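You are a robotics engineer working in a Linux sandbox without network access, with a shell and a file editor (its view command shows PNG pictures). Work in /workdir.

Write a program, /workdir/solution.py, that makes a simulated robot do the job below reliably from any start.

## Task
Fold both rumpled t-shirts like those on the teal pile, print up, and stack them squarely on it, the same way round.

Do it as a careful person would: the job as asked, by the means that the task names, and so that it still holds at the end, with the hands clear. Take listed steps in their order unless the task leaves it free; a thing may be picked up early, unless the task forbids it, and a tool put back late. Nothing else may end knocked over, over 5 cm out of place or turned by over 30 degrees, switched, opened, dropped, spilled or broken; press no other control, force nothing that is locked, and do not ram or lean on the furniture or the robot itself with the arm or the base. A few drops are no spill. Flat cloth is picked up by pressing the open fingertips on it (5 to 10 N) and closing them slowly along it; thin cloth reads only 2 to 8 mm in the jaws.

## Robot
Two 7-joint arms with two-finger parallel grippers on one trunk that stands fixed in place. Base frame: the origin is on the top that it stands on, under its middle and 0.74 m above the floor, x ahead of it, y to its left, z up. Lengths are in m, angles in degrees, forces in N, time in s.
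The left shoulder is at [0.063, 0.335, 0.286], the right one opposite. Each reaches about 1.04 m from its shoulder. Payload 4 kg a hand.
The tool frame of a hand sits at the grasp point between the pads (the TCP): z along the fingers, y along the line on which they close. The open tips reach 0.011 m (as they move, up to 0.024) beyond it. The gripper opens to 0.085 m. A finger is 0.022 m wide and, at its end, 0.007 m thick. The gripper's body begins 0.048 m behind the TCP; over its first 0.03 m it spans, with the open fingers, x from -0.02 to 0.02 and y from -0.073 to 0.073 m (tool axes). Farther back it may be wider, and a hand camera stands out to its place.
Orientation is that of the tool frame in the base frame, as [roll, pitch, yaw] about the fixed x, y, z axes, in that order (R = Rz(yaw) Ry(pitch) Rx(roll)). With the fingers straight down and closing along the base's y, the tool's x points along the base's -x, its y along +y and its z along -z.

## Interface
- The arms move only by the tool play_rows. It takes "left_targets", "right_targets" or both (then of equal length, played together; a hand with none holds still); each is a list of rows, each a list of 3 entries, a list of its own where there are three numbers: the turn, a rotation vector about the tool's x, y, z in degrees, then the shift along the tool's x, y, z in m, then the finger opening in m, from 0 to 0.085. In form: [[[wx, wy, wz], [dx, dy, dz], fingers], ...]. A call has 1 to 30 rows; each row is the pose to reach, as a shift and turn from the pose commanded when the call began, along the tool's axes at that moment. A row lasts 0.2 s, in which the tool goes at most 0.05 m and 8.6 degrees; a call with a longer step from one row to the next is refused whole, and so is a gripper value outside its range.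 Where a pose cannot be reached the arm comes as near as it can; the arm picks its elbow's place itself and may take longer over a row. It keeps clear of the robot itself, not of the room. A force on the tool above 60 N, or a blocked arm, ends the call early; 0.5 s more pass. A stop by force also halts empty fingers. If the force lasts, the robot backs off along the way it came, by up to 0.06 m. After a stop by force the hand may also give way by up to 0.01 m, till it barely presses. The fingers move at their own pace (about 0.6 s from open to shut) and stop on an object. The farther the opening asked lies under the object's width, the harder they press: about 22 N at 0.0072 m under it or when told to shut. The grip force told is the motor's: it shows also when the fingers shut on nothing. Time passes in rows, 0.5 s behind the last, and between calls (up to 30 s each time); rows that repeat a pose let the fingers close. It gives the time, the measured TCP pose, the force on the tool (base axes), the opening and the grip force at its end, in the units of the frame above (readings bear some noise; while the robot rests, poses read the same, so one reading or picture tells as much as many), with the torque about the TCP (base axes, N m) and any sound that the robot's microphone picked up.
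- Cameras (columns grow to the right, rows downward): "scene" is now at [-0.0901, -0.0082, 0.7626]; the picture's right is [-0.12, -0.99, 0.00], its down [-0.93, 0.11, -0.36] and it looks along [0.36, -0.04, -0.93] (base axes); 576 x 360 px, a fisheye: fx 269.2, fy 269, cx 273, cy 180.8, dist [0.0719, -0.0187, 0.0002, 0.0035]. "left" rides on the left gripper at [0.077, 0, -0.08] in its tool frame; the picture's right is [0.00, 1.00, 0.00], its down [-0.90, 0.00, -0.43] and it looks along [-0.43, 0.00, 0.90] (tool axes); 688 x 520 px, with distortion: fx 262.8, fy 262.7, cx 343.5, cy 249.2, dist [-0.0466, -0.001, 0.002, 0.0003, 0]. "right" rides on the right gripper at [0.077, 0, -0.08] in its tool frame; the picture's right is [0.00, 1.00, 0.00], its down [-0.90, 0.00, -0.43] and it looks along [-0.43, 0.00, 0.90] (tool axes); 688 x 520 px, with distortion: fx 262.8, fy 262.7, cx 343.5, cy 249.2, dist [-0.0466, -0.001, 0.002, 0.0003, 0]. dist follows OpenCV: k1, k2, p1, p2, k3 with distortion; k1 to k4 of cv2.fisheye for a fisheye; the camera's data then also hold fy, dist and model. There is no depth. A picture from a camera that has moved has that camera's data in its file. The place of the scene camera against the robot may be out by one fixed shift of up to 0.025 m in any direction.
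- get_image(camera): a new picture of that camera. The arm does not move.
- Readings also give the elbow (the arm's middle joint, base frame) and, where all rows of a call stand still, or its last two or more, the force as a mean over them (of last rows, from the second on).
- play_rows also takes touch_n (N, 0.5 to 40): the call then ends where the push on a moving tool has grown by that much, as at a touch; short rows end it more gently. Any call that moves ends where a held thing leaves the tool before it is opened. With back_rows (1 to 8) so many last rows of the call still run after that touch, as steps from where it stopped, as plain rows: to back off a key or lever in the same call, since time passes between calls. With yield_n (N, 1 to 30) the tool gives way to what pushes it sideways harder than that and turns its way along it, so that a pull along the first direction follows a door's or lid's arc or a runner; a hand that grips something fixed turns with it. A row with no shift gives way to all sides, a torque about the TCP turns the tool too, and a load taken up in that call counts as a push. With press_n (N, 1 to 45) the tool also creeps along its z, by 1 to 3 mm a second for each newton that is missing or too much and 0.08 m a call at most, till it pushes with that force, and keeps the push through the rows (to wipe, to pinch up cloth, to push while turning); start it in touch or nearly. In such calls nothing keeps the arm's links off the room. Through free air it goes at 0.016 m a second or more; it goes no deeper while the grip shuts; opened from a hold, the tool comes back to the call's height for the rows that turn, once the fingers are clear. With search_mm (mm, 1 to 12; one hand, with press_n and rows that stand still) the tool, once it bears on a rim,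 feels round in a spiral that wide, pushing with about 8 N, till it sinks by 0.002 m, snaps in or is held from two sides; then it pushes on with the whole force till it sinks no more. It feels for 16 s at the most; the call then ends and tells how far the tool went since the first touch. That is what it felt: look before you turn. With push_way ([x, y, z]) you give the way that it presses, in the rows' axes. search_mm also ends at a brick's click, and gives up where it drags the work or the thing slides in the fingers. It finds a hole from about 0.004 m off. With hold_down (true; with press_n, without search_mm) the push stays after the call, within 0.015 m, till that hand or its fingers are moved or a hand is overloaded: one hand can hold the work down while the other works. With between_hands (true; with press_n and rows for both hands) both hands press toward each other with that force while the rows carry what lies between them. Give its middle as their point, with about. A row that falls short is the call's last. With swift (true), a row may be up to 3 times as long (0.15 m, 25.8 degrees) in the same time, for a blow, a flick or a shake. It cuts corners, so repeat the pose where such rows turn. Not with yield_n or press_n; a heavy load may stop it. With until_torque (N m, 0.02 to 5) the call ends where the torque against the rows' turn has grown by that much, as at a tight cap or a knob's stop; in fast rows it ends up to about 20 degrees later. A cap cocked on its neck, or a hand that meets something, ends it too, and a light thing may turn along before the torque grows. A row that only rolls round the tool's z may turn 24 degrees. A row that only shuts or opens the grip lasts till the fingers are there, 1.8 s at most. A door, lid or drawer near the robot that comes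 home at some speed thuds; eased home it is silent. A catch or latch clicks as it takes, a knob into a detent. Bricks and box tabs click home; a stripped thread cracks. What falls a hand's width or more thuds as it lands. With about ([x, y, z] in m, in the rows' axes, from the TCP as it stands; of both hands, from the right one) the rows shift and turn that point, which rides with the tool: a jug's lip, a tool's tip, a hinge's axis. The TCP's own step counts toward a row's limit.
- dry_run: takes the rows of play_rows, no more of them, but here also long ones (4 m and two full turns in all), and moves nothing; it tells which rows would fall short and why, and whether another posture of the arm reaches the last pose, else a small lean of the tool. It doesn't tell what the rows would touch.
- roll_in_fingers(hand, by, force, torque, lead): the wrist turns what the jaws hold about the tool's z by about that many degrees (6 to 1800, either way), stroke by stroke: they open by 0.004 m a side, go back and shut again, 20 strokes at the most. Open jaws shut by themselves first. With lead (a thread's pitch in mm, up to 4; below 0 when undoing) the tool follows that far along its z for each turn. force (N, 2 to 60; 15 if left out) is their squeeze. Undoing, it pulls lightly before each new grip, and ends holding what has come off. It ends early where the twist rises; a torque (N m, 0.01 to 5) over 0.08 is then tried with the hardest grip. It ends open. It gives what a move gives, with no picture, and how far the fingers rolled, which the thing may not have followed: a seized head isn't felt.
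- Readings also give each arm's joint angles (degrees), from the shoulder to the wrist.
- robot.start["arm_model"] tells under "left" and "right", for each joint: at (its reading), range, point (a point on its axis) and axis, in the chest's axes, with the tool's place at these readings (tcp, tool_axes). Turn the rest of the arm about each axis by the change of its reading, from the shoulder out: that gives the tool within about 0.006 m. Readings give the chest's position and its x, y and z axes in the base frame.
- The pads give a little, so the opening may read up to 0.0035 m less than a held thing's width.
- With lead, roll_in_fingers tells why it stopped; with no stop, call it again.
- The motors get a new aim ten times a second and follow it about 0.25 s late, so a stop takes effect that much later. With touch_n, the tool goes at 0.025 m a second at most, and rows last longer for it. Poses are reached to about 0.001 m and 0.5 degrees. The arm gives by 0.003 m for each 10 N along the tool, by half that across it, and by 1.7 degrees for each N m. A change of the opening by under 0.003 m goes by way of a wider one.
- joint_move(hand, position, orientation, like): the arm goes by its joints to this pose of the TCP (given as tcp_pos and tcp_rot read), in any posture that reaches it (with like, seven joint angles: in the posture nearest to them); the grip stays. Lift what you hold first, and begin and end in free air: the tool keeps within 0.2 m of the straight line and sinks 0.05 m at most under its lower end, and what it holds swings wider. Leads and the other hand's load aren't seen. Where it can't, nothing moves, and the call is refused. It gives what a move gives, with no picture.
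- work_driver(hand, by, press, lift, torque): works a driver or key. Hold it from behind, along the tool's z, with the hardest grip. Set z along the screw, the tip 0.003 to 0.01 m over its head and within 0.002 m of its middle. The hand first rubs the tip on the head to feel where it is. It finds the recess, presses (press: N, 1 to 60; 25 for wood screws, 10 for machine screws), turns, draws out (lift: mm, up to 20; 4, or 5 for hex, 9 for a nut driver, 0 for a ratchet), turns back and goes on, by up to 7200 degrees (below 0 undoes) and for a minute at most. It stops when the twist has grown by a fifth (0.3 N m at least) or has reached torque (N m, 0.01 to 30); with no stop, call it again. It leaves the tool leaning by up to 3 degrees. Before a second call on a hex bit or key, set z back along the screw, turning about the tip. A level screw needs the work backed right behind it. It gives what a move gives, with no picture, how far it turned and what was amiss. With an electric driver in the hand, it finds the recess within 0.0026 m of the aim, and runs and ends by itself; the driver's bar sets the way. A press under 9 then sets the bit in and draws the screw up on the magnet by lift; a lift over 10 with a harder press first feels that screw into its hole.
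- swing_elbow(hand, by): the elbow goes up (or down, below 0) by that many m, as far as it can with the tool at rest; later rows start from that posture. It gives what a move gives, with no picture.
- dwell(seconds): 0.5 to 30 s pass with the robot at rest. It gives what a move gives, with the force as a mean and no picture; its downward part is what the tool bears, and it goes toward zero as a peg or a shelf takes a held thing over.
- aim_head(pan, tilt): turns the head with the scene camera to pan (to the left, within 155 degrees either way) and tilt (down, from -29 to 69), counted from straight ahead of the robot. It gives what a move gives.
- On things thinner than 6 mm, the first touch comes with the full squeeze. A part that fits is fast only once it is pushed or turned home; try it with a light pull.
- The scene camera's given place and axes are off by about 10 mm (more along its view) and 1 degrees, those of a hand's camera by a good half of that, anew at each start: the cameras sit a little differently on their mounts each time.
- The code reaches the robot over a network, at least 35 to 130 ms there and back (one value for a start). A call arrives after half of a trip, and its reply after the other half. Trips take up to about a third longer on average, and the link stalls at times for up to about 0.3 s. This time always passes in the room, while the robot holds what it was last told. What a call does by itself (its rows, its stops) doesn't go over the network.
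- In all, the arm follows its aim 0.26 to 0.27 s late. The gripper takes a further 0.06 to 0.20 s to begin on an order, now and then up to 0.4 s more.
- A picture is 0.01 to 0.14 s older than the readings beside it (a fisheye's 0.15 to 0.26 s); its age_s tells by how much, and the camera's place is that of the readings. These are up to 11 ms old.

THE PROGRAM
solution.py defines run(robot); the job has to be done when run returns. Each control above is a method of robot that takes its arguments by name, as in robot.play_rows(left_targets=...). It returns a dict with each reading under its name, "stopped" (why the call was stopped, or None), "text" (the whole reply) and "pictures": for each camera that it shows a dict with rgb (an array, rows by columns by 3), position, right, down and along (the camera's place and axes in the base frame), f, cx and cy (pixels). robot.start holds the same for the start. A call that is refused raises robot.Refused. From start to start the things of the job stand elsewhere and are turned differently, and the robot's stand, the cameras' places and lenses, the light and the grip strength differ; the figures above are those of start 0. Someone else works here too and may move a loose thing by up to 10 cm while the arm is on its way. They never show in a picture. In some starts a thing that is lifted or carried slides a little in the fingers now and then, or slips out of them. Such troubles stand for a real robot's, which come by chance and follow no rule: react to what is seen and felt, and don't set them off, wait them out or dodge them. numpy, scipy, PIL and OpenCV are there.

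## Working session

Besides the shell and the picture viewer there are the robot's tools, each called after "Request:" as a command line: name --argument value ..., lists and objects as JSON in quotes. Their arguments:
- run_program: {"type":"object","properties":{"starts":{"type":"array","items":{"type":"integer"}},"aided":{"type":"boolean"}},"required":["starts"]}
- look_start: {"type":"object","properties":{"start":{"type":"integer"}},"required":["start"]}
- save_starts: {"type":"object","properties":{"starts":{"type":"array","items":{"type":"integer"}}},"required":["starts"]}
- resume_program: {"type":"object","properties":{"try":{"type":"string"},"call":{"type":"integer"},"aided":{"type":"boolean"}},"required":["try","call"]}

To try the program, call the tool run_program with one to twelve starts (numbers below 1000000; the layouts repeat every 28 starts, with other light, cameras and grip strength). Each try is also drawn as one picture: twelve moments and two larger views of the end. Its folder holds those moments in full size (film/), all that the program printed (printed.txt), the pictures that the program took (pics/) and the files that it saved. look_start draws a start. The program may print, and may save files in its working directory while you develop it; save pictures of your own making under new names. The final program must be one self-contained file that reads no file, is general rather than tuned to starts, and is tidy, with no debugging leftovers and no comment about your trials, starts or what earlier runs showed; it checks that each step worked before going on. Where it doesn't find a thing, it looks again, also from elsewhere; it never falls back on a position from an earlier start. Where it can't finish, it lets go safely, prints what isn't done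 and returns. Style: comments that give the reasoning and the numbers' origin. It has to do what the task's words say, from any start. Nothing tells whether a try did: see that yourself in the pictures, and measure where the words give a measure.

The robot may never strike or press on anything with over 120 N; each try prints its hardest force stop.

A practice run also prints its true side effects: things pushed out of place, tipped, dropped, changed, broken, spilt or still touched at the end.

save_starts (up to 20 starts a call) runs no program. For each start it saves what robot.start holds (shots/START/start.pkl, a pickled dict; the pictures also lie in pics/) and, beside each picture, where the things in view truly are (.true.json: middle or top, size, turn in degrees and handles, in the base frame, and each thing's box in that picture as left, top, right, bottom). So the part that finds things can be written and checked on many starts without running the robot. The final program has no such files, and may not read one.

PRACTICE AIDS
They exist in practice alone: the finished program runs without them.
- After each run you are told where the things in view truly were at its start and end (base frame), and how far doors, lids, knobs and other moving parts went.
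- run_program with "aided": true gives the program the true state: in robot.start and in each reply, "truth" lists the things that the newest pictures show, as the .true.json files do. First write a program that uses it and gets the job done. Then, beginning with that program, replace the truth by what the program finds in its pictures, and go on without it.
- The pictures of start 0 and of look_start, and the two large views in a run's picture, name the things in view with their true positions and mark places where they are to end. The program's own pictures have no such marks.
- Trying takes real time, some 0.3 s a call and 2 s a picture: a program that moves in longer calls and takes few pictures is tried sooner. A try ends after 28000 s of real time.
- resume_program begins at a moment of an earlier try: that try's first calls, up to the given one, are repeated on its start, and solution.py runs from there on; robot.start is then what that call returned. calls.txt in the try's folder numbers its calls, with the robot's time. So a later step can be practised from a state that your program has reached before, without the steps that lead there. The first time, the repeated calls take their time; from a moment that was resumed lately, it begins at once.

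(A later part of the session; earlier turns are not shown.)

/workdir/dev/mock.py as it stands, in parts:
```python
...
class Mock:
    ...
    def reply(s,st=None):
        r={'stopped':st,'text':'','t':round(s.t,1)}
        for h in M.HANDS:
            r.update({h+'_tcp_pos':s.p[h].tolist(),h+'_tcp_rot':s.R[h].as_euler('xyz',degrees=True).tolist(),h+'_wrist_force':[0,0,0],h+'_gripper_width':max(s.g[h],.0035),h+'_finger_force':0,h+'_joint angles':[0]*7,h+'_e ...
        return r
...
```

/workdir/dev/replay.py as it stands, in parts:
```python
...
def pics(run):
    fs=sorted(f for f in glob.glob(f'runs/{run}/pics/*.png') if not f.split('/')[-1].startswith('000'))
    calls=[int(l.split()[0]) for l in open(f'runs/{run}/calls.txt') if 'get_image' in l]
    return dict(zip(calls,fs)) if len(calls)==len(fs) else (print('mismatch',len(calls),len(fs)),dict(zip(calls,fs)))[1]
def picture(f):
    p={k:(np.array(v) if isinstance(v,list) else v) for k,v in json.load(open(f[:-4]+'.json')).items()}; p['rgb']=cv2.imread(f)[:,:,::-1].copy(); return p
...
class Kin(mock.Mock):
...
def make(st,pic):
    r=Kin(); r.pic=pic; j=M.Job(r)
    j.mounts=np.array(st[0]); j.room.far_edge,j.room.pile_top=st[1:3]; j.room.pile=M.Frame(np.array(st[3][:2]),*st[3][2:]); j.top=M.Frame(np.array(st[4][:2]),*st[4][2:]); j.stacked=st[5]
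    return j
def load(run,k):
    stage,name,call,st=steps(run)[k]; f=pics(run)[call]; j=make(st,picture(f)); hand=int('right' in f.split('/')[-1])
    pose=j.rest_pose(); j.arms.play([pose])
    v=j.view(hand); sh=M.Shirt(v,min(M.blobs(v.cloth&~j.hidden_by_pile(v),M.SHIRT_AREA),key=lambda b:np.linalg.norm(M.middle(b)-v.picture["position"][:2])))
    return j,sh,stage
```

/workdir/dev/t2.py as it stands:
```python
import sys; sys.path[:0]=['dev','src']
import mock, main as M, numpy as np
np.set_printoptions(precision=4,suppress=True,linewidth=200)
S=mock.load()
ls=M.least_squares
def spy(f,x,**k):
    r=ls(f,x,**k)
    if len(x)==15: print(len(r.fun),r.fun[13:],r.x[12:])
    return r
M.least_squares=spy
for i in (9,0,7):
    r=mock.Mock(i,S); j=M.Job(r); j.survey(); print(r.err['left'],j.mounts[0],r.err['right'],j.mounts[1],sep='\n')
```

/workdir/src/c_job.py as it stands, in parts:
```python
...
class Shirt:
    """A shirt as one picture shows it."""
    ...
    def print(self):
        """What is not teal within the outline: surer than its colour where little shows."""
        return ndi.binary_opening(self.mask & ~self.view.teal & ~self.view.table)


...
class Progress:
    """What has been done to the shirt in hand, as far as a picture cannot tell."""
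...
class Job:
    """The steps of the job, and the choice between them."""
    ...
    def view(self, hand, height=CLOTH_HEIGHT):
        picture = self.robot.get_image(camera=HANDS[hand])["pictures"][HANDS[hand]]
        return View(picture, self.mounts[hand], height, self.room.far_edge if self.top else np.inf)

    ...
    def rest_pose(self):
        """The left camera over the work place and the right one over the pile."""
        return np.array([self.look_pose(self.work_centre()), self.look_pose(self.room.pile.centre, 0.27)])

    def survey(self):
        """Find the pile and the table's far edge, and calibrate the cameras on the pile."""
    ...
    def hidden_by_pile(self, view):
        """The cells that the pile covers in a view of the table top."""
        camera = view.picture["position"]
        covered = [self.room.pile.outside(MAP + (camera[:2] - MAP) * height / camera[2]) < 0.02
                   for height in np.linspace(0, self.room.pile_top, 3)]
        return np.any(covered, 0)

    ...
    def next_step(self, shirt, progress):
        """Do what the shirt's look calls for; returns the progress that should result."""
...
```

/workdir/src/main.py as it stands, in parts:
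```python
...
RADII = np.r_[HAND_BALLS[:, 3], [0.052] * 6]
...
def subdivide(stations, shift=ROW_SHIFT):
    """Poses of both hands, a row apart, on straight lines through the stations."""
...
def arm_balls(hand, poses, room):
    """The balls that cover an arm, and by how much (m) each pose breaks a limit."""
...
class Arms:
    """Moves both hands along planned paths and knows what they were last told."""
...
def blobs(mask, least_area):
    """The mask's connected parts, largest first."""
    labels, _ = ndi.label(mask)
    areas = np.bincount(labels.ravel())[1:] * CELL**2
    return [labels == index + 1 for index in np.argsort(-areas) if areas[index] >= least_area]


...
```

```bash
cd /workdir; P=runs/035_start133/pics; W=344 H=260 python3 dev/sheet.py /tmp/a.png 5 $P/170_right.png $P/173_left.png $P/190_left.png $P/192_left.png $P/201_left.png $P/209_left.png $P/218_left.png $P/226_left.png $P/235_left.png $P/250_left.png $P/253_left.png $P/255_left.png $P/269_left.png $P/283_left.png $P/292_left.png $P/307_left.png $P/321_left.png $P/335_left.png $P/350_left.png $P/364_left.png $P/379_left.png $P/391_left.png; cat dev/replay.py | head -60; cat /tmp/t2.py
```

```text
"""Offline: load the picture + STATE of a STEP of a run and give Job/Shirt objects with a kinematic mock robot."""
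import sys,re,glob,json,cv2,numpy as np,pickle
sys.path[:0]=['dev','src']
import main as M, mock
from scipy.spatial.transform import Rotation as R
def pics(run):
    fs=sorted(f for f in glob.glob(f'runs/{run}/pics/*.png') if not f.split('/')[-1].startswith('000'))
    calls=[int(l.split()[0]) for l in open(f'runs/{run}/calls.txt') if 'get_image' in l]
    return dict(zip(calls,fs)) if len(calls)==len(fs) else (print('mismatch',len(calls),len(fs)),dict(zip(calls,fs)))[1]
def picture(f):
    p={k:(np.array(v) if isinstance(v,list) else v) for k,v in json.load(open(f[:-4]+'.json')).items()}; p['rgb']=cv2.imread(f)[:,:,::-1].copy(); return p
def steps(run):
    return [(m[1],m[2],int(m[3]),eval(m[4])) for m in (re.match(r'STEP (.*) (v\S+) call=(\d+).*STATE=(.*)',l) for l in open(f'runs/{run}/log.txt')) if m]
class Kin(mock.Mock):
    def __init__(s):
        s.start=pickle.load(open('shots/0/start.pkl','rb')); s.t=0
        s.p={h:np.array(s.start[h+'_tcp_pos']) for h in M.HANDS}; s.R={h:R.from_euler('xyz',s.start[h+'_tcp_rot'],degrees=True) for h in M.HANDS}; s.g={h:.085 for h in M.HANDS}
    def get_image(s,camera): return dict(s.reply(),pictures={camera:s.pic})
    def joint_move(s,**k): return s.reply()
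def make(st,pic):
    r=Kin(); r.pic=pic; j=M.Job(r)
    j.mounts=np.array(st[0]); j.room.far_edge,j.room.pile_top=st[1:3]; j.room.pile=M.Frame(np.array(st[3][:2]),*st[3][2:]); j.top=M.Frame(np.array(st[4][:2]),*st[4][2:]); j.stacked=st[5]
    return j
def load(run,k):
    stage,name,call,st=steps(run)[k]; f=pics(run)[call]; j=make(st,picture(f)); hand=int('right' in f.split('/')[-1])
    pose=j.rest_pose(); j.arms.play([pose])
    v=j.view(hand); sh=M.Shirt(v,min(M.blobs(v.cloth&~j.hidden_by_pile(v),M.SHIRT_AREA),key=lambda b:np.linalg.norm(M.middle(b)-v.picture["position"][:2])))
    return j,sh,stage
import sys,glob,re,numpy as np
sys.path[:0]=['dev','src']
import replay, main as M
from multiprocessing import Pool
def one(run):
    out=[]; L=open(f'runs/{run}/log.txt').read()
    prog=[eval(m,{'Progress':M.Progress,'np':np}) for m in re.findall(r'^PROGRESS (.*)$',L,re.M)]
    for k in range(len(prog)):
        res=[]
        for pr in (M.Progress(),prog[k]):
            j,sh,stage=replay.load(run,k); j.check_unmoved=lambda *a:None; j.track_pile=lambda:None
            try: res.append(j.next_step(sh,pr))
            except M.Setback as e: res.append(M.Progress(repr(e)))
        want=prog[k+1] if k+1<len(prog) else None
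        if res[0].stage!='open': out.append(f'{k}:{stage} forced->{res[0].stage}')
        if res[1]!=want and res[1].stage!='stacked': out.append(f'{k}:{stage}->{res[1].stage} (was {want and want.stage})')
    return run,len(prog),out
if __name__=='__main__':
    runs=[d.split('/')[1] for d in sorted(glob.glob('runs/034_start8'))]
    with Pool(4) as p:
        for r in p.imap(one,runs): print(*r,flush=True)Traceback (most recent call last):
  File "/workdir/dev/sheet.py", line 25, in <module>
    fs+=[None]*(-len(fs)%cols); ims=[tile(f) for f in fs]
                                     ~~~~^^^
  File "/workdir/dev/sheet.py", line 17, in tile
    cv2.putText(c,f.split('/')[-2].split('start')[1]+' '+b[:-4],(3,14),0,0.5,(255,255,255),1); return c
                  ~~~~~~~~~~~~~~~~~~~~~~~~~~~~~~~^^^
IndexError: list index out of range
```

View /tmp/a.png

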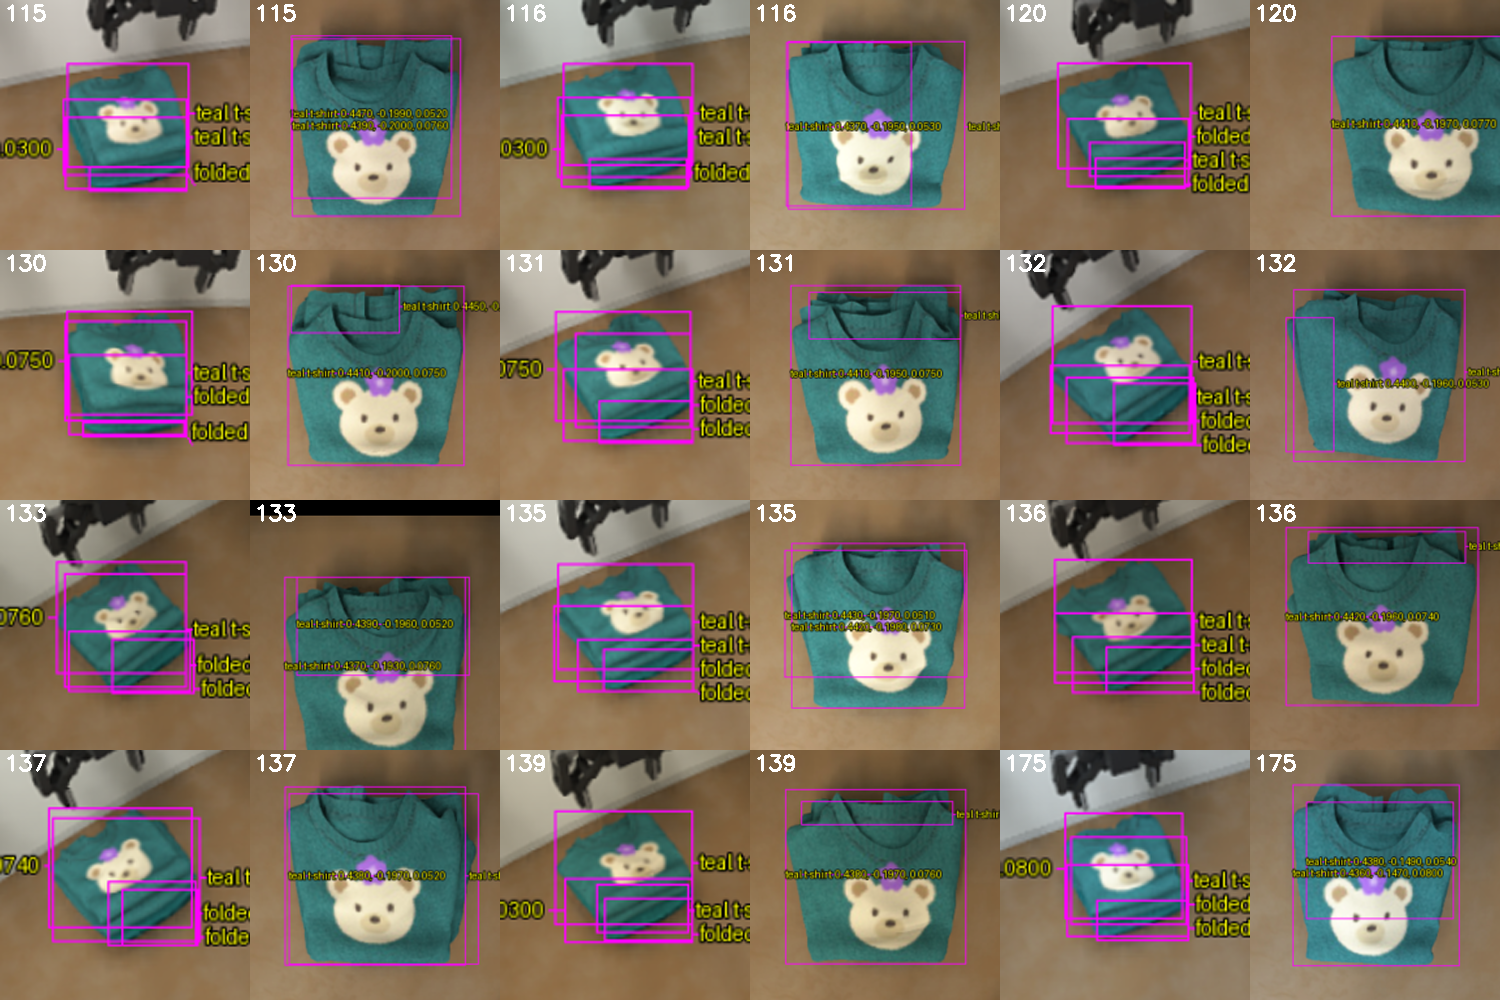

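```bash
cd /workdir; sed -i "s#f.split('/')\[-2\].split('start')\[1\]#f.split('start')[1].split('/')[0]#" dev/sheet.py; P=runs/035_start133/pics; W=344 H=260 python3 dev/sheet.py /tmp/a.png 5 $P/170_right.png $P/173_left.png $P/190_left.png $P/192_left.png $P/201_left.png $P/209_left.png $P/218_left.png $P/226_left.png $P/235_left.png $P/250_left.png $P/253_left.png $P/255_left.png $P/269_left.png $P/283_left.png $P/292_left.png $P/307_left.png $P/321_left.png $P/335_left.png $P/350_left.png $P/364_left.png $P/379_left.png $P/391_left.png
```

```text
(no output)
```

View /tmp/a.png

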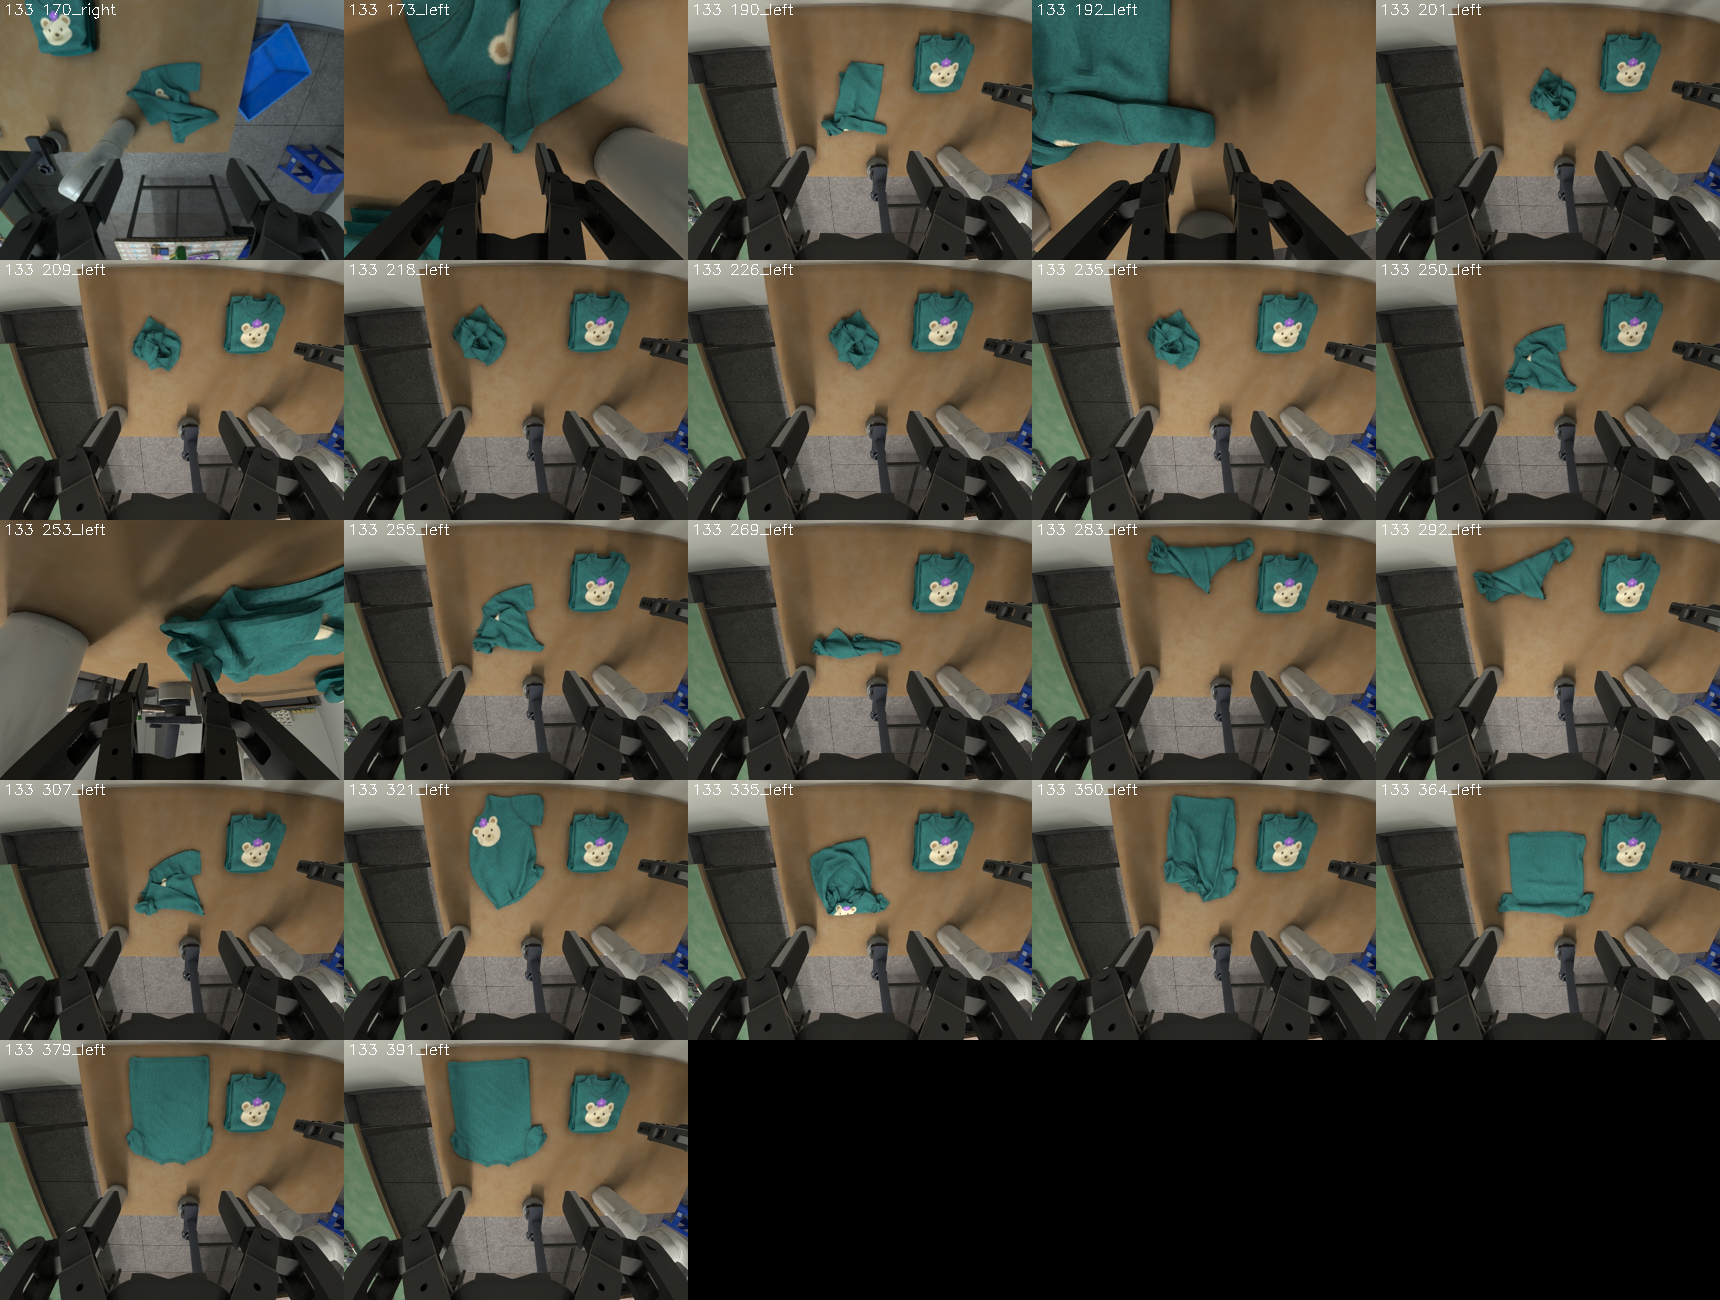

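```bash
cd /workdir; cat > /tmp/r133.py <<'E'
import sys,glob,re,numpy as np
sys.path[:0]=['dev','src']
import replay, main as M
np.set_printoptions(precision=3,suppress=True,linewidth=200)
run='035_start133'
P=replay.pics(run)
# survey with the recorded pictures
class Seq(replay.Kin):
    def __init__(s,fs): replay.Kin.__init__(s); s.fs=list(fs)
    def get_image(s,camera):
        f=s.fs.pop(0) if len(s.fs)>1 else s.fs[0]
        return dict(s.reply(),pictures={camera:replay.picture(f)})
r=Seq([P[k] for k in sorted(P)][:7]); j=M.Job(r); j.survey(); print(j.room,j.mounts)
f=lambda p:[round(float(v),4) for v in (*p.centre,p.heading,p.length,p.width)]
st=[np.round(j.mounts,5).tolist(),round(float(j.room.far_edge),4),round(float(j.room.pile_top)+0.022,4),f(j.room.pile),f(j.top),1]
print(st)
j=replay.make(st,replay.picture(P[158])); j.arms.play([j.rest_pose()])
v=j.view(0); sh=M.Shirt(v,M.blobs(v.cloth&~j.hidden_by_pile(v),M.SHIRT_AREA)[0])
j.check_unmoved=lambda *a:None
pl=M.Arms.play
def play(s,stations,*a,**k):
    path=M.subdivide([s.pose,*stations])
    if not k:
        print('PLAY',len(path))
        for i,p in enumerate(path):
            l,_=M.arm_balls(0,p[0],s.room); rr,_=M.arm_balls(1,p[1],s.room)
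            d=M.cdist(l,rr); g=d-M.BERTHS; ij=np.unravel_index(g.argmin(),g.shape); raw=d-M.RADII[:,None]-M.RADII; kl=np.unravel_index(raw.argmin(),g.shape)
            print(i,p[0,:5],p[1,:5],'gap %.3f'%g.min(),tuple(map(int,ij)),'raw %.3f'%raw.min(),tuple(map(int,kl)))
    return pl(s,stations,*a,**k)
M.Arms.play=play
print(j.next_step(sh,M.Progress('open')))
E
python3 /tmp/r133.py 2>&1 | head -70; cat runs/035_start133/pics/192_left.json
```

```text
Room(far_edge=np.float64(0.63), pile=Frame(centre=array([ 0.441, -0.198]), heading=np.float64(0.40823749025916467), length=np.float64(0.18874606091929624), width=np.float64(0.17054838243098377)), pile_top=np.float64(0.0420130762387844)) [[ 0.001  0.002  0.001  0.005  0.01  -0.002]
 [-0.002  0.     0.004 -0.001  0.004  0.003]]
[[[0.00071, 0.00212, 0.00115, 0.00545, 0.01008, -0.00216], [-0.00245, 0.00044, 0.00371, -0.00058, 0.00358, 0.00327]], 0.63, 0.064, [0.4412, -0.1984, 0.4082, 0.1887, 0.1705], [0.4412, -0.1984, 0.4082, 0.1887, 0.1705], 1]
PLAY 15
0 [  0.335   0.087   0.42  180.      5.   ] [  0.391  -0.198   0.27  180.      5.   ] gap 0.174 (2, 10) raw 0.174 (2, 10)
1 [  0.322   0.078   0.395 179.489   5.   ] [  0.376  -0.163   0.258 179.489   0.   ] gap 0.134 (5, 11) raw 0.134 (5, 11)
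2 [  0.309   0.07    0.37  178.978   5.   ] [  0.361  -0.128   0.245 178.978  -5.   ] gap 0.096 (5, 11) raw 0.096 (5, 11)
3 [  0.297   0.061   0.345 178.467   5.   ] [  0.345  -0.092   0.233 178.467 -10.   ] gap 0.068 (5, 11) raw 0.068 (5, 11)
4 [  0.284   0.053   0.32  177.956   5.   ] [  0.33   -0.057   0.22  177.956 -15.   ] gap 0.043 (4, 9) raw 0.043 (4, 9)
5 [  0.271   0.044   0.295 177.445  10.   ] [  0.315  -0.022   0.208 177.445 -20.   ] gap 0.023 (4, 9) raw 0.023 (4, 9)
6 [  0.258   0.035   0.27  176.934  15.   ] [  0.3     0.014   0.195 176.934 -25.   ] gap 0.017 (4, 8) raw 0.017 (4, 8)
7 [  0.246   0.027   0.245 176.423  15.   ] [  0.284   0.049   0.182 176.423 -30.   ] gap 0.024 (4, 8) raw 0.024 (4, 8)
8 [  0.233   0.018   0.22  175.912  15.   ] [  0.269   0.085   0.17  175.912 -25.   ] gap 0.023 (4, 8) raw 0.023 (4, 8)
9 [  0.22    0.01    0.195 175.401  15.   ] [  0.254   0.12    0.158 175.401 -25.   ] gap 0.041 (1, 2) raw 0.041 (1, 2)
10 [  0.207   0.001   0.17  174.89   15.   ] [  0.239   0.155   0.145 174.89  -25.   ] gap 0.044 (11, 13) raw 0.056 (11, 13)
11 [  0.195  -0.007   0.145 174.379  10.   ] [  0.223   0.191   0.132 174.379 -25.   ] gap 0.022 (11, 13) raw 0.034 (11, 13)
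12 [  0.182  -0.016   0.12  173.868  10.   ] [  0.208   0.226   0.12  173.868 -25.   ] gap 0.018 (11, 15) raw 0.030 (11, 15)
13 [  0.182  -0.016   0.087 173.868  10.   ] [  0.208   0.226   0.087 173.868 -25.   ] gap 0.018 (11, 15) raw 0.030 (11, 15)
14 [  0.182  -0.016   0.055 173.868  10.   ] [  0.208   0.226   0.055 173.868 -25.   ] gap 0.020 (12, 14) raw 0.032 (12, 14)
PLAY 19
0 [  0.182  -0.016   0.005 173.868  10.   ] [  0.208   0.226   0.007 173.868 -25.   ] gap 0.020 (12, 14) raw 0.032 (12, 14)
1 [  0.182  -0.016   0.042 173.868  10.   ] [  0.208   0.226   0.044 173.868 -25.   ] gap 0.020 (12, 14) raw 0.032 (12, 14)
2 [  0.182  -0.016   0.08  173.868  10.   ] [  0.208   0.226   0.08  173.868 -25.   ] gap 0.019 (11, 15) raw 0.031 (11, 15)
3 [  0.201   0.007   0.105 174.481  10.   ] [  0.224   0.202   0.105 174.481 -25.   ] gap 0.028 (11, 13) raw 0.040 (11, 13)
4 [  0.22    0.03    0.13  175.094  15.   ] [  0.24    0.179   0.13  175.094 -25.   ] gap 0.043 (3, 2) raw 0.043 (3, 2)
5 [  0.238   0.053   0.155 175.707  20.   ] [  0.257   0.155   0.155 175.707 -25.   ] gap 0.025 (1, 0) raw 0.025 (1, 0)
6 [  0.257   0.075   0.18  176.321  25.   ] [  0.273   0.131   0.18  176.321 -30.   ] gap 0.012 (1, 0) raw 0.012 (1, 0)
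7 [  0.276   0.098   0.205 176.934  30.   ] [  0.289   0.108   0.205 176.934 -35.   ] gap 0.018 (0, 0) raw 0.018 (0, 0)
8 [  0.295   0.121   0.23  177.547  30.   ] [  0.305   0.084   0.23  177.547 -30.   ] gap 0.016 (4, 7) raw 0.016 (4, 7)
9 [  0.314   0.144   0.255 178.16   25.   ] [  0.321   0.06    0.255 178.16  -25.   ] gap 0.014 (0, 1) raw 0.014 (0, 1)
10 [  0.332   0.167   0.28  178.774  20.   ] [  0.338   0.037   0.28  178.774 -20.   ] gap 0.032 (2, 3) raw 0.032 (2, 3)
11 [  0.351   0.19    0.305 179.387  15.   ] [  0.354   0.013   0.305 179.387 -15.   ] gap 0.051 (2, 3) raw 0.051 (2, 3)
12 [  0.37    0.213   0.33  180.     10.   ] [  0.37   -0.011   0.33  180.    -10.   ] gap 0.087 (2, 3) raw 0.087 (2, 3)
13 [  0.399   0.212   0.35  180.      5.   ] [  0.399  -0.011   0.35  180.     -5.   ] gap 0.084 (2, 3) raw 0.084 (2, 3)
14 [  0.428   0.211   0.37  180.      5.   ] [  0.428  -0.012   0.37  180.      0.   ] gap 0.084 (2, 3) raw 0.084 (2, 3)
15 [  0.458   0.211   0.39  180.      5.   ] [  0.458  -0.013   0.39  180.      0.   ] gap 0.084 (2, 3) raw 0.084 (2, 3)
16 [  0.487   0.21    0.41  180.      5.   ] [  0.487  -0.014   0.41  180.      5.   ] gap 0.083 (2, 3) raw 0.083 (2, 3)
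17 [  0.516   0.209   0.43  180.      5.   ] [  0.516  -0.014   0.43  180.     10.   ] gap 0.084 (2, 3) raw 0.084 (2, 3)
18 [  0.545   0.209   0.45  180.      5.   ] [  0.545  -0.015   0.45  180.     15.   ] gap 0.084 (2, 3) raw 0.084 (2, 3)
PLAY 18
0 [  0.545   0.228   0.45  180.      5.   ] [  0.545  -0.034   0.45  180.     15.   ] gap 0.123 (2, 3) raw 0.123 (2, 3)
1 [  0.55    0.227   0.415 180.      5.   ] [  0.55   -0.033   0.415 180.     10.   ] gap 0.120 (2, 3) raw 0.120 (2, 3)
2 [  0.555   0.225   0.38  180.     10.   ] [  0.555  -0.031   0.38  180.     10.   ] gap 0.116 (2, 3) raw 0.116 (2, 3)
3 [  0.535   0.225   0.353 180.      5.   ] [  0.535  -0.031   0.353 180.      5.   ] gap 0.116 (2, 3) raw 0.116 (2, 3)
4 [  0.515   0.225   0.325 180.      0.   ] [  0.515  -0.031   0.325 180.      0.   ] gap 0.116 (2, 3) raw 0.116 (2, 3)
5 [  0.495   0.225   0.297 180.      0.   ] [  0.495  -0.031   0.297 180.      0.   ] gap 0.116 (2, 3) raw 0.116 (2, 3)
6 [  0.475   0.225   0.27  180.      0.   ] [  0.475  -0.031   0.27  180.      0.   ] gap 0.116 (2, 3) raw 0.116 (2, 3)
7 [  0.447   0.225   0.245 180.      0.   ] [  0.447  -0.031   0.245 180.      0.   ] gap 0.116 (2, 3) raw 0.116 (2, 3)
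8 [  0.419   0.225   0.22  180.      0.   ] [  0.419  -0.031   0.22  180.      0.   ] gap 0.116 (2, 3) raw 0.116 (2, 3)
9 [  0.392   0.225   0.195 180.      0.   ] [  0.392  -0.031   0.195 180.      0.   ] gap 0.116 (2, 3) raw 0.116 (2, 3)
10 [  0.364   0.225   0.17  180.      0.   ] [  0.364  -0.031   0.17  180.      0.   ] gap 0.116 (2, 3) raw 0.116 (2, 3)
11 [  0.336   0.225   0.145 180.      0.   ] [  0.336  -0.031   0.145 180.      0.   ] gap 0.116 (2, 3) raw 0.116 (2, 3)
12 [  0.308   0.225   0.12  180.      0.   ] [  0.308  -0.031   0.12  180.      0.   ] gap 0.116 (2, 3) raw 0.116 (2, 3)
13 [  0.281   0.225   0.095 180.      0.   ] [  0.281  -0.031   0.095 180.      0.   ] gap 0.116 (2, 3) raw 0.116 (2, 3)
14 [  0.253   0.225   0.07  180.     -5.   ] [  0.253  -0.031   0.07  180.      0.   ] gap 0.117 (2, 3) raw 0.117 (2, 3)
15 [  0.225   0.225   0.045 180.    -10.   ] [  0.225  -0.031   0.045 180.      0.   ] gap 0.117 (2, 3) raw 0.117 (2, 3)
16 [  0.21    0.225   0.03  180.    -15.   ] [  0.21   -0.031   0.03  180.      0.   ] gap 0.118 (2, 3) raw 0.118 (2, 3)
17 [  0.195   0.225   0.015 180.    -20.   ] [  0.195  -0.031   0.015 180.      0.   ] gap 0.119 (2, 3) raw 0.119 (2, 3)
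PLAY 5
0 [  0.195   0.225   0.015 180.    -20.   ] [  0.195  -0.031   0.015 180.      0.   ] gap 0.119 (2, 3) raw 0.119 (2, 3)
1 [  0.195   0.225   0.015 180.    -20.   ] [  0.195  -0.031   0.015 180.      0.   ] gap 0.119 (2, 3) raw 0.119 (2, 3)
2 [  0.195   0.225   0.015 180.    -20.   ] [  0.195  -0.031   0.015 180.      0.   ] gap 0.119 (2, 3) raw 0.119 (2, 3)
3 [  0.195   0.225   0.04  180.    -20.   ] [  0.195  -0.031   0.04  180.      0.   ] gap 0.119 (2, 3) raw 0.119 (2, 3)
4 [  0.195   0.225   0.065 180.    -20.   ] [  0.195  -0.031   0.065 180.      0.   ] gap 0.119 (2, 3) raw 0.119 (2, 3)
Progress(stage='open', drawings=0, sides_in=frozenset())
{"position": [0.2411, -0.0201, 0.1709], "right": [-0.1078, -0.9942, 0.0053], "down": [-0.9578, 0.1052, 0.2676], "along": [-0.2666, 0.0238, -0.9635], "f": 262.8, "cx": 343.5, "cy": 249.2, "fy": 262.7, "dist": [-0.0466, -0.001, 0.002, 0.0003, 0], "model": "radial", "age_s": 0.123}
```

```bash
cd /workdir; cat > dev/lower.py <<'E'
"""first shirt on the pile, from a pure run's own pictures: the right camera's picture at rest after the first stacking."""
import sys,glob,json,cv2,numpy as np
sys.path[:0]=['dev','src']
import replay, main as M
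ims=[]
for d in sys.argv[1:]:
    fs=sorted(glob.glob(d+'/pics/*_right.png'))[1:]
    rest=[]
    for f in fs:
        p=json.load(open(f[:-4]+'.json'))['position']
        if p[2]>0.33 and p[2]<0.40 and p[0]>0.4 and -0.3<p[1]<-0.08: rest.append(f)
    f=rest[2]; im=cv2.imread(f)[20:240,224:464]; im=cv2.resize(im,(360,330),interpolation=cv2.INTER_CUBIC)
    cv2.putText(im,d.split('start')[1]+' '+f.split('/')[-1][:3]+' n%d'%len(rest),(3,14),0,0.5,(255,255,255),1); ims.append(im)
ims+=[ims[0]*0]*(-len(ims)%4)
cv2.imwrite('/tmp/b.png',np.vstack([np.hstack(ims[i:i+4]) for i in range(0,len(ims),4)]))
E
python3 dev/lower.py runs/035_start*
```

```text
(no output)
```

View /tmp/b.png

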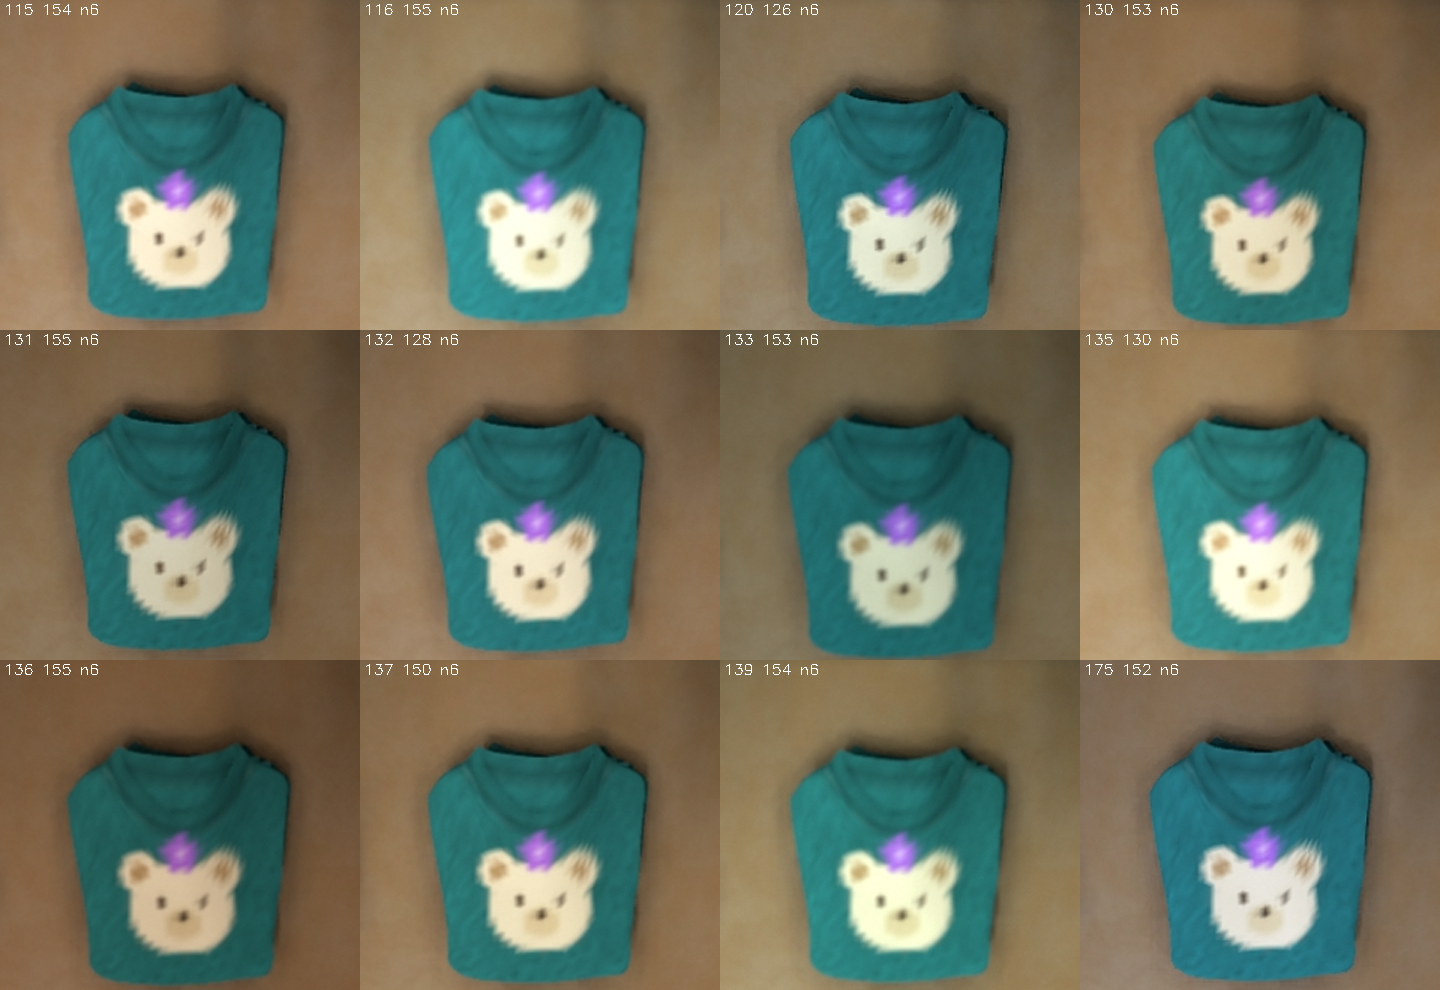

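```bash
cd /workdir; sed -i 's/f=rest\[2\]/f=rest[3]/; s/\[20:240,224:464\]/[30:250,224:464]/' dev/lower.py; python3 dev/lower.py runs/035_start*
python3 - <<'E'
import re,glob,numpy as np,collections
rows=[]
for f in sorted(glob.glob('runs/0[23]*_start*/log.txt')):
    for m in re.finditer(r'^PINCH (\S+) (\[\[.*\]\]) w',open(f).read(),re.M):
        p=np.array(eval(m[2]))
        if len(p)==2: rows.append((f.split('/')[1],m[1],p))
by=collections.defaultdict(list)
for r,s,p in rows:
    d=p[0,:2]-p[1,:2]; by[s].append((round(float((np.degrees(np.arctan2(d[1],d[0]))-90+180)%360-180)),round(float(np.hypot(*d)),3),r,np.round(p[:,:2].mean(0),2).tolist()))
for s,v in by.items():
    v.sort(); print(s,len(v),v[:4],v[-4:],'min span',min(x[1] for x in v))
print([x[0] for x in by['rumpled']])
E
```

```text
flatss 103 [(-11, 0.117, '033_start127', [0.24, 0.1]), (-11, 0.128, '026_start2', [0.25, 0.09]), (-10, 0.12, '034_start8', [0.25, 0.1]), (-7, 0.124, '020_start10', [0.25, 0.09])] [(8, 0.111, '026_start59', [0.24, 0.08]), (8, 0.113, '026_start57', [0.25, 0.09]), (8, 0.118, '033_start119', [0.25, 0.13]), (94, 0.264, '024_start33', [0.44, 0.06])] min span 0.106
rumpled 101 [(-90, 0.0, '034_start8', [0.32, -0.04]), (-51, 0.262, '024_start33', [0.1, -0.45]), (-50, 0.27, '033_start117', [0.1, -0.46]), (-43, 0.25, '033_start124', [0.29, 0.08])] [(51, 0.215, '025_start43', [0.27, 0.27]), (51, 0.215, '025_start45', [0.31, 0.28]), (52, 0.212, '033_start129', [0.31, 0.28]), (52, 0.215, '033_start127', [0.27, 0.27])] min span 0.0
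open 118 [(-100, 0.213, '024_start33', [0.27, 0.04]), (-28, 0.25, '024_start33', [0.47, 0.08]), (-24, 0.289, '033_start117', [0.42, 0.13]), (-18, 0.166, '024_start33', [0.25, 0.12])] [(26, 0.233, '034_start8', [0.4, 0.15]), (29, 0.217, '024_start25', [0.46, 0.13]), (65, 0.338, '024_start25', [0.34, 0.18]), (125, 0.186, '024_start33', [0.27, 0.03])] min span 0.122
flat 115 [(-76, 0.264, '024_start33', [0.38, 0.25]), (-72, 0.258, '025_start54', [0.38, 0.24]), (-50, 0.016, '024_start33', [0.4, 0.22]), (-15, 0.147, '024_start33', [0.42, 0.17])] [(99, 0.27, '033_start118', [0.44, -0.03]), (99, 0.287, '033_start124', [0.43, -0.04]), (104, 0.258, '033_start117', [0.38, 0.25]), (162, 0.248, '024_start25', [0.36, 0.09])] min span 0.016
drawn1 102 [(69, 0.273, '025_start40', [0.44, 0.25]), (71, 0.283, '033_start118', [0.45, 0.23]), (72, 0.264, '033_start124', [0.44, 0.24]), (72, 0.287, '034_start112', [0.41, 0.22])] [(114, 0.279, '026_start59', [0.44, 0.02]), (116, 0.276, '033_start129', [0.43, 0.02]), (117, 0.264, '034_start149', [0.4, 0.02]), (117, 0.284, '034_start147', [0.44, 0.06])] min span 0.218
drawn2 102 [(66, 0.27, '033_start117', [0.45, 0.3]), (72, 0.267, '026_start72', [0.43, 0.23]), (73, 0.232, '033_start126', [0.45, 0.22]), (73, 0.244, '024_start27', [0.45, 0.22])] [(111, 0.278, '024_start25', [0.43, -0.06]), (111, 0.281, '033_start129', [0.43, -0.07]), (115, 0.287, '034_start112', [0.43, 0.05]), (117, 0.265, '033_start122', [0.44, 0.02])] min span 0.216
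drawn3 54 [(-31, 0.258, '026_start72', [0.39, -0.48]), (77, 0.275, '034_start112', [0.41, 0.15]), (79, 0.286, '034_start147', [0.41, 0.37]), (82, 0.279, '033_start122', [0.42, 0.22])] [(111, 0.27, '026_start67', [0.43, 0.02]), (111, 0.276, '025_start52', [0.43, 0.02]), (112, 0.276, '033_start118', [0.43, -0.08]), (114, 0.269, '034_start149', [0.42, 0.0])] min span 0.228
drawn4 50 [(-16, 0.131, '034_start112', [0.55, 0.14]), (79, 0.293, '034_start112', [0.42, 0.17]), (93, 0.253, '033_start121', [0.38, -0.04]), (96, 0.266, '024_start27', [0.43, -0.06])] [(109, 0.28, '025_start52', [0.43, -0.08]), (109, 0.28, '034_start112', [0.43, -0.08]), (110, 0.276, '034_start147', [0.43, 0.06]), (110, 0.28, '026_start67', [0.43, -0.07])] min span 0.131
flats 100 [(-2, 0.124, '033_start124', [0.23, 0.08]), (-1, 0.124, '033_start118', [0.23, 0.07]), (68, 0.27, '033_start117', [0.45, 0.29]), (68, 0.28, '033_start138', [0.44, 0.29])] [(82, 0.255, '024_start25', [0.44, 0.2]), (82, 0.259, '033_start121', [0.38, 0.22]), (82, 0.273, '033_start114', [0.43, 0.21]), (83, 0.269, '025_start34', [0.43, 0.21])] min span 0.124
foldedss 103 [(-86, 0.142, '024_start33', [0.49, 0.1]), (-13, 0.148, '025_start42', [0.43, 0.11]), (-12, 0.231, '026_start2', [0.24, 0.1]), (-9, 0.112, '026_start72', [0.42, 0.1])] [(5, 0.123, '025_start43', [0.42, 0.07]), (7, 0.121, '026_start6', [0.52, 0.1]), (8, 0.157, '024_start25', [0.42, 0.06]), (10, 0.111, '033_start127', [0.43, 0.08])] min span 0.106
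flat3 1 [(-125, 0.328, '026_start72', [0.43, 0.02])] [(-125, 0.328, '026_start72', [0.43, 0.02])] min span 0.328
drawn5 3 [(-7, 0.141, '034_start112', [0.55, 0.18]), (108, 0.279, '033_start122', [0.43, -0.08]), (109, 0.282, '034_start147', [0.43, -0.03])] [(-7, 0.141, '034_start112', [0.55, 0.18]), (108, 0.279, '033_start122', [0.43, -0.08]), (109, 0.282, '034_start147', [0.43, -0.03])] min span 0.141
flat5 1 [(98, 0.291, '034_start112', [0.42, 0.0])] [(98, 0.291, '034_start112', [0.42, 0.0])] min span 0.291
drawn6 1 [(11, 0.153, '034_start112', [0.54, 0.12])] [(11, 0.153, '034_start112', [0.54, 0.12])] min span 0.153
flat6 1 [(-6, 0.235, '034_start112', [0.28, 0.08])] [(-6, 0.235, '034_start112', [0.28, 0.08])] min span 0.235
[-90, -51, -50, -43, -9, -8, -8, -7, -7, -5, -5, -4, -3, -2, -2, -1, 0, 0, 0, 0, 0, 3, 5, 5, 5, 6, 7, 7, 9, 9, 9, 9, 9, 10, 12, 13, 13, 14, 15, 16, 16, 17, 17, 17, 17, 18, 18, 18, 19, 20, 20, 20, 21, 21, 21, 21, 21, 22, 22, 23, 23, 23, 24, 24, 24, 25, 25, 25, 25, 25, 25, 26, 26, 28, 28, 28, 28, 28, 29, 29, 29, 32, 32, 32, 32, 33, 33, 33, 33, 33, 34, 36, 37, 38, 42, 45, 45, 51, 51, 52, 52]
```

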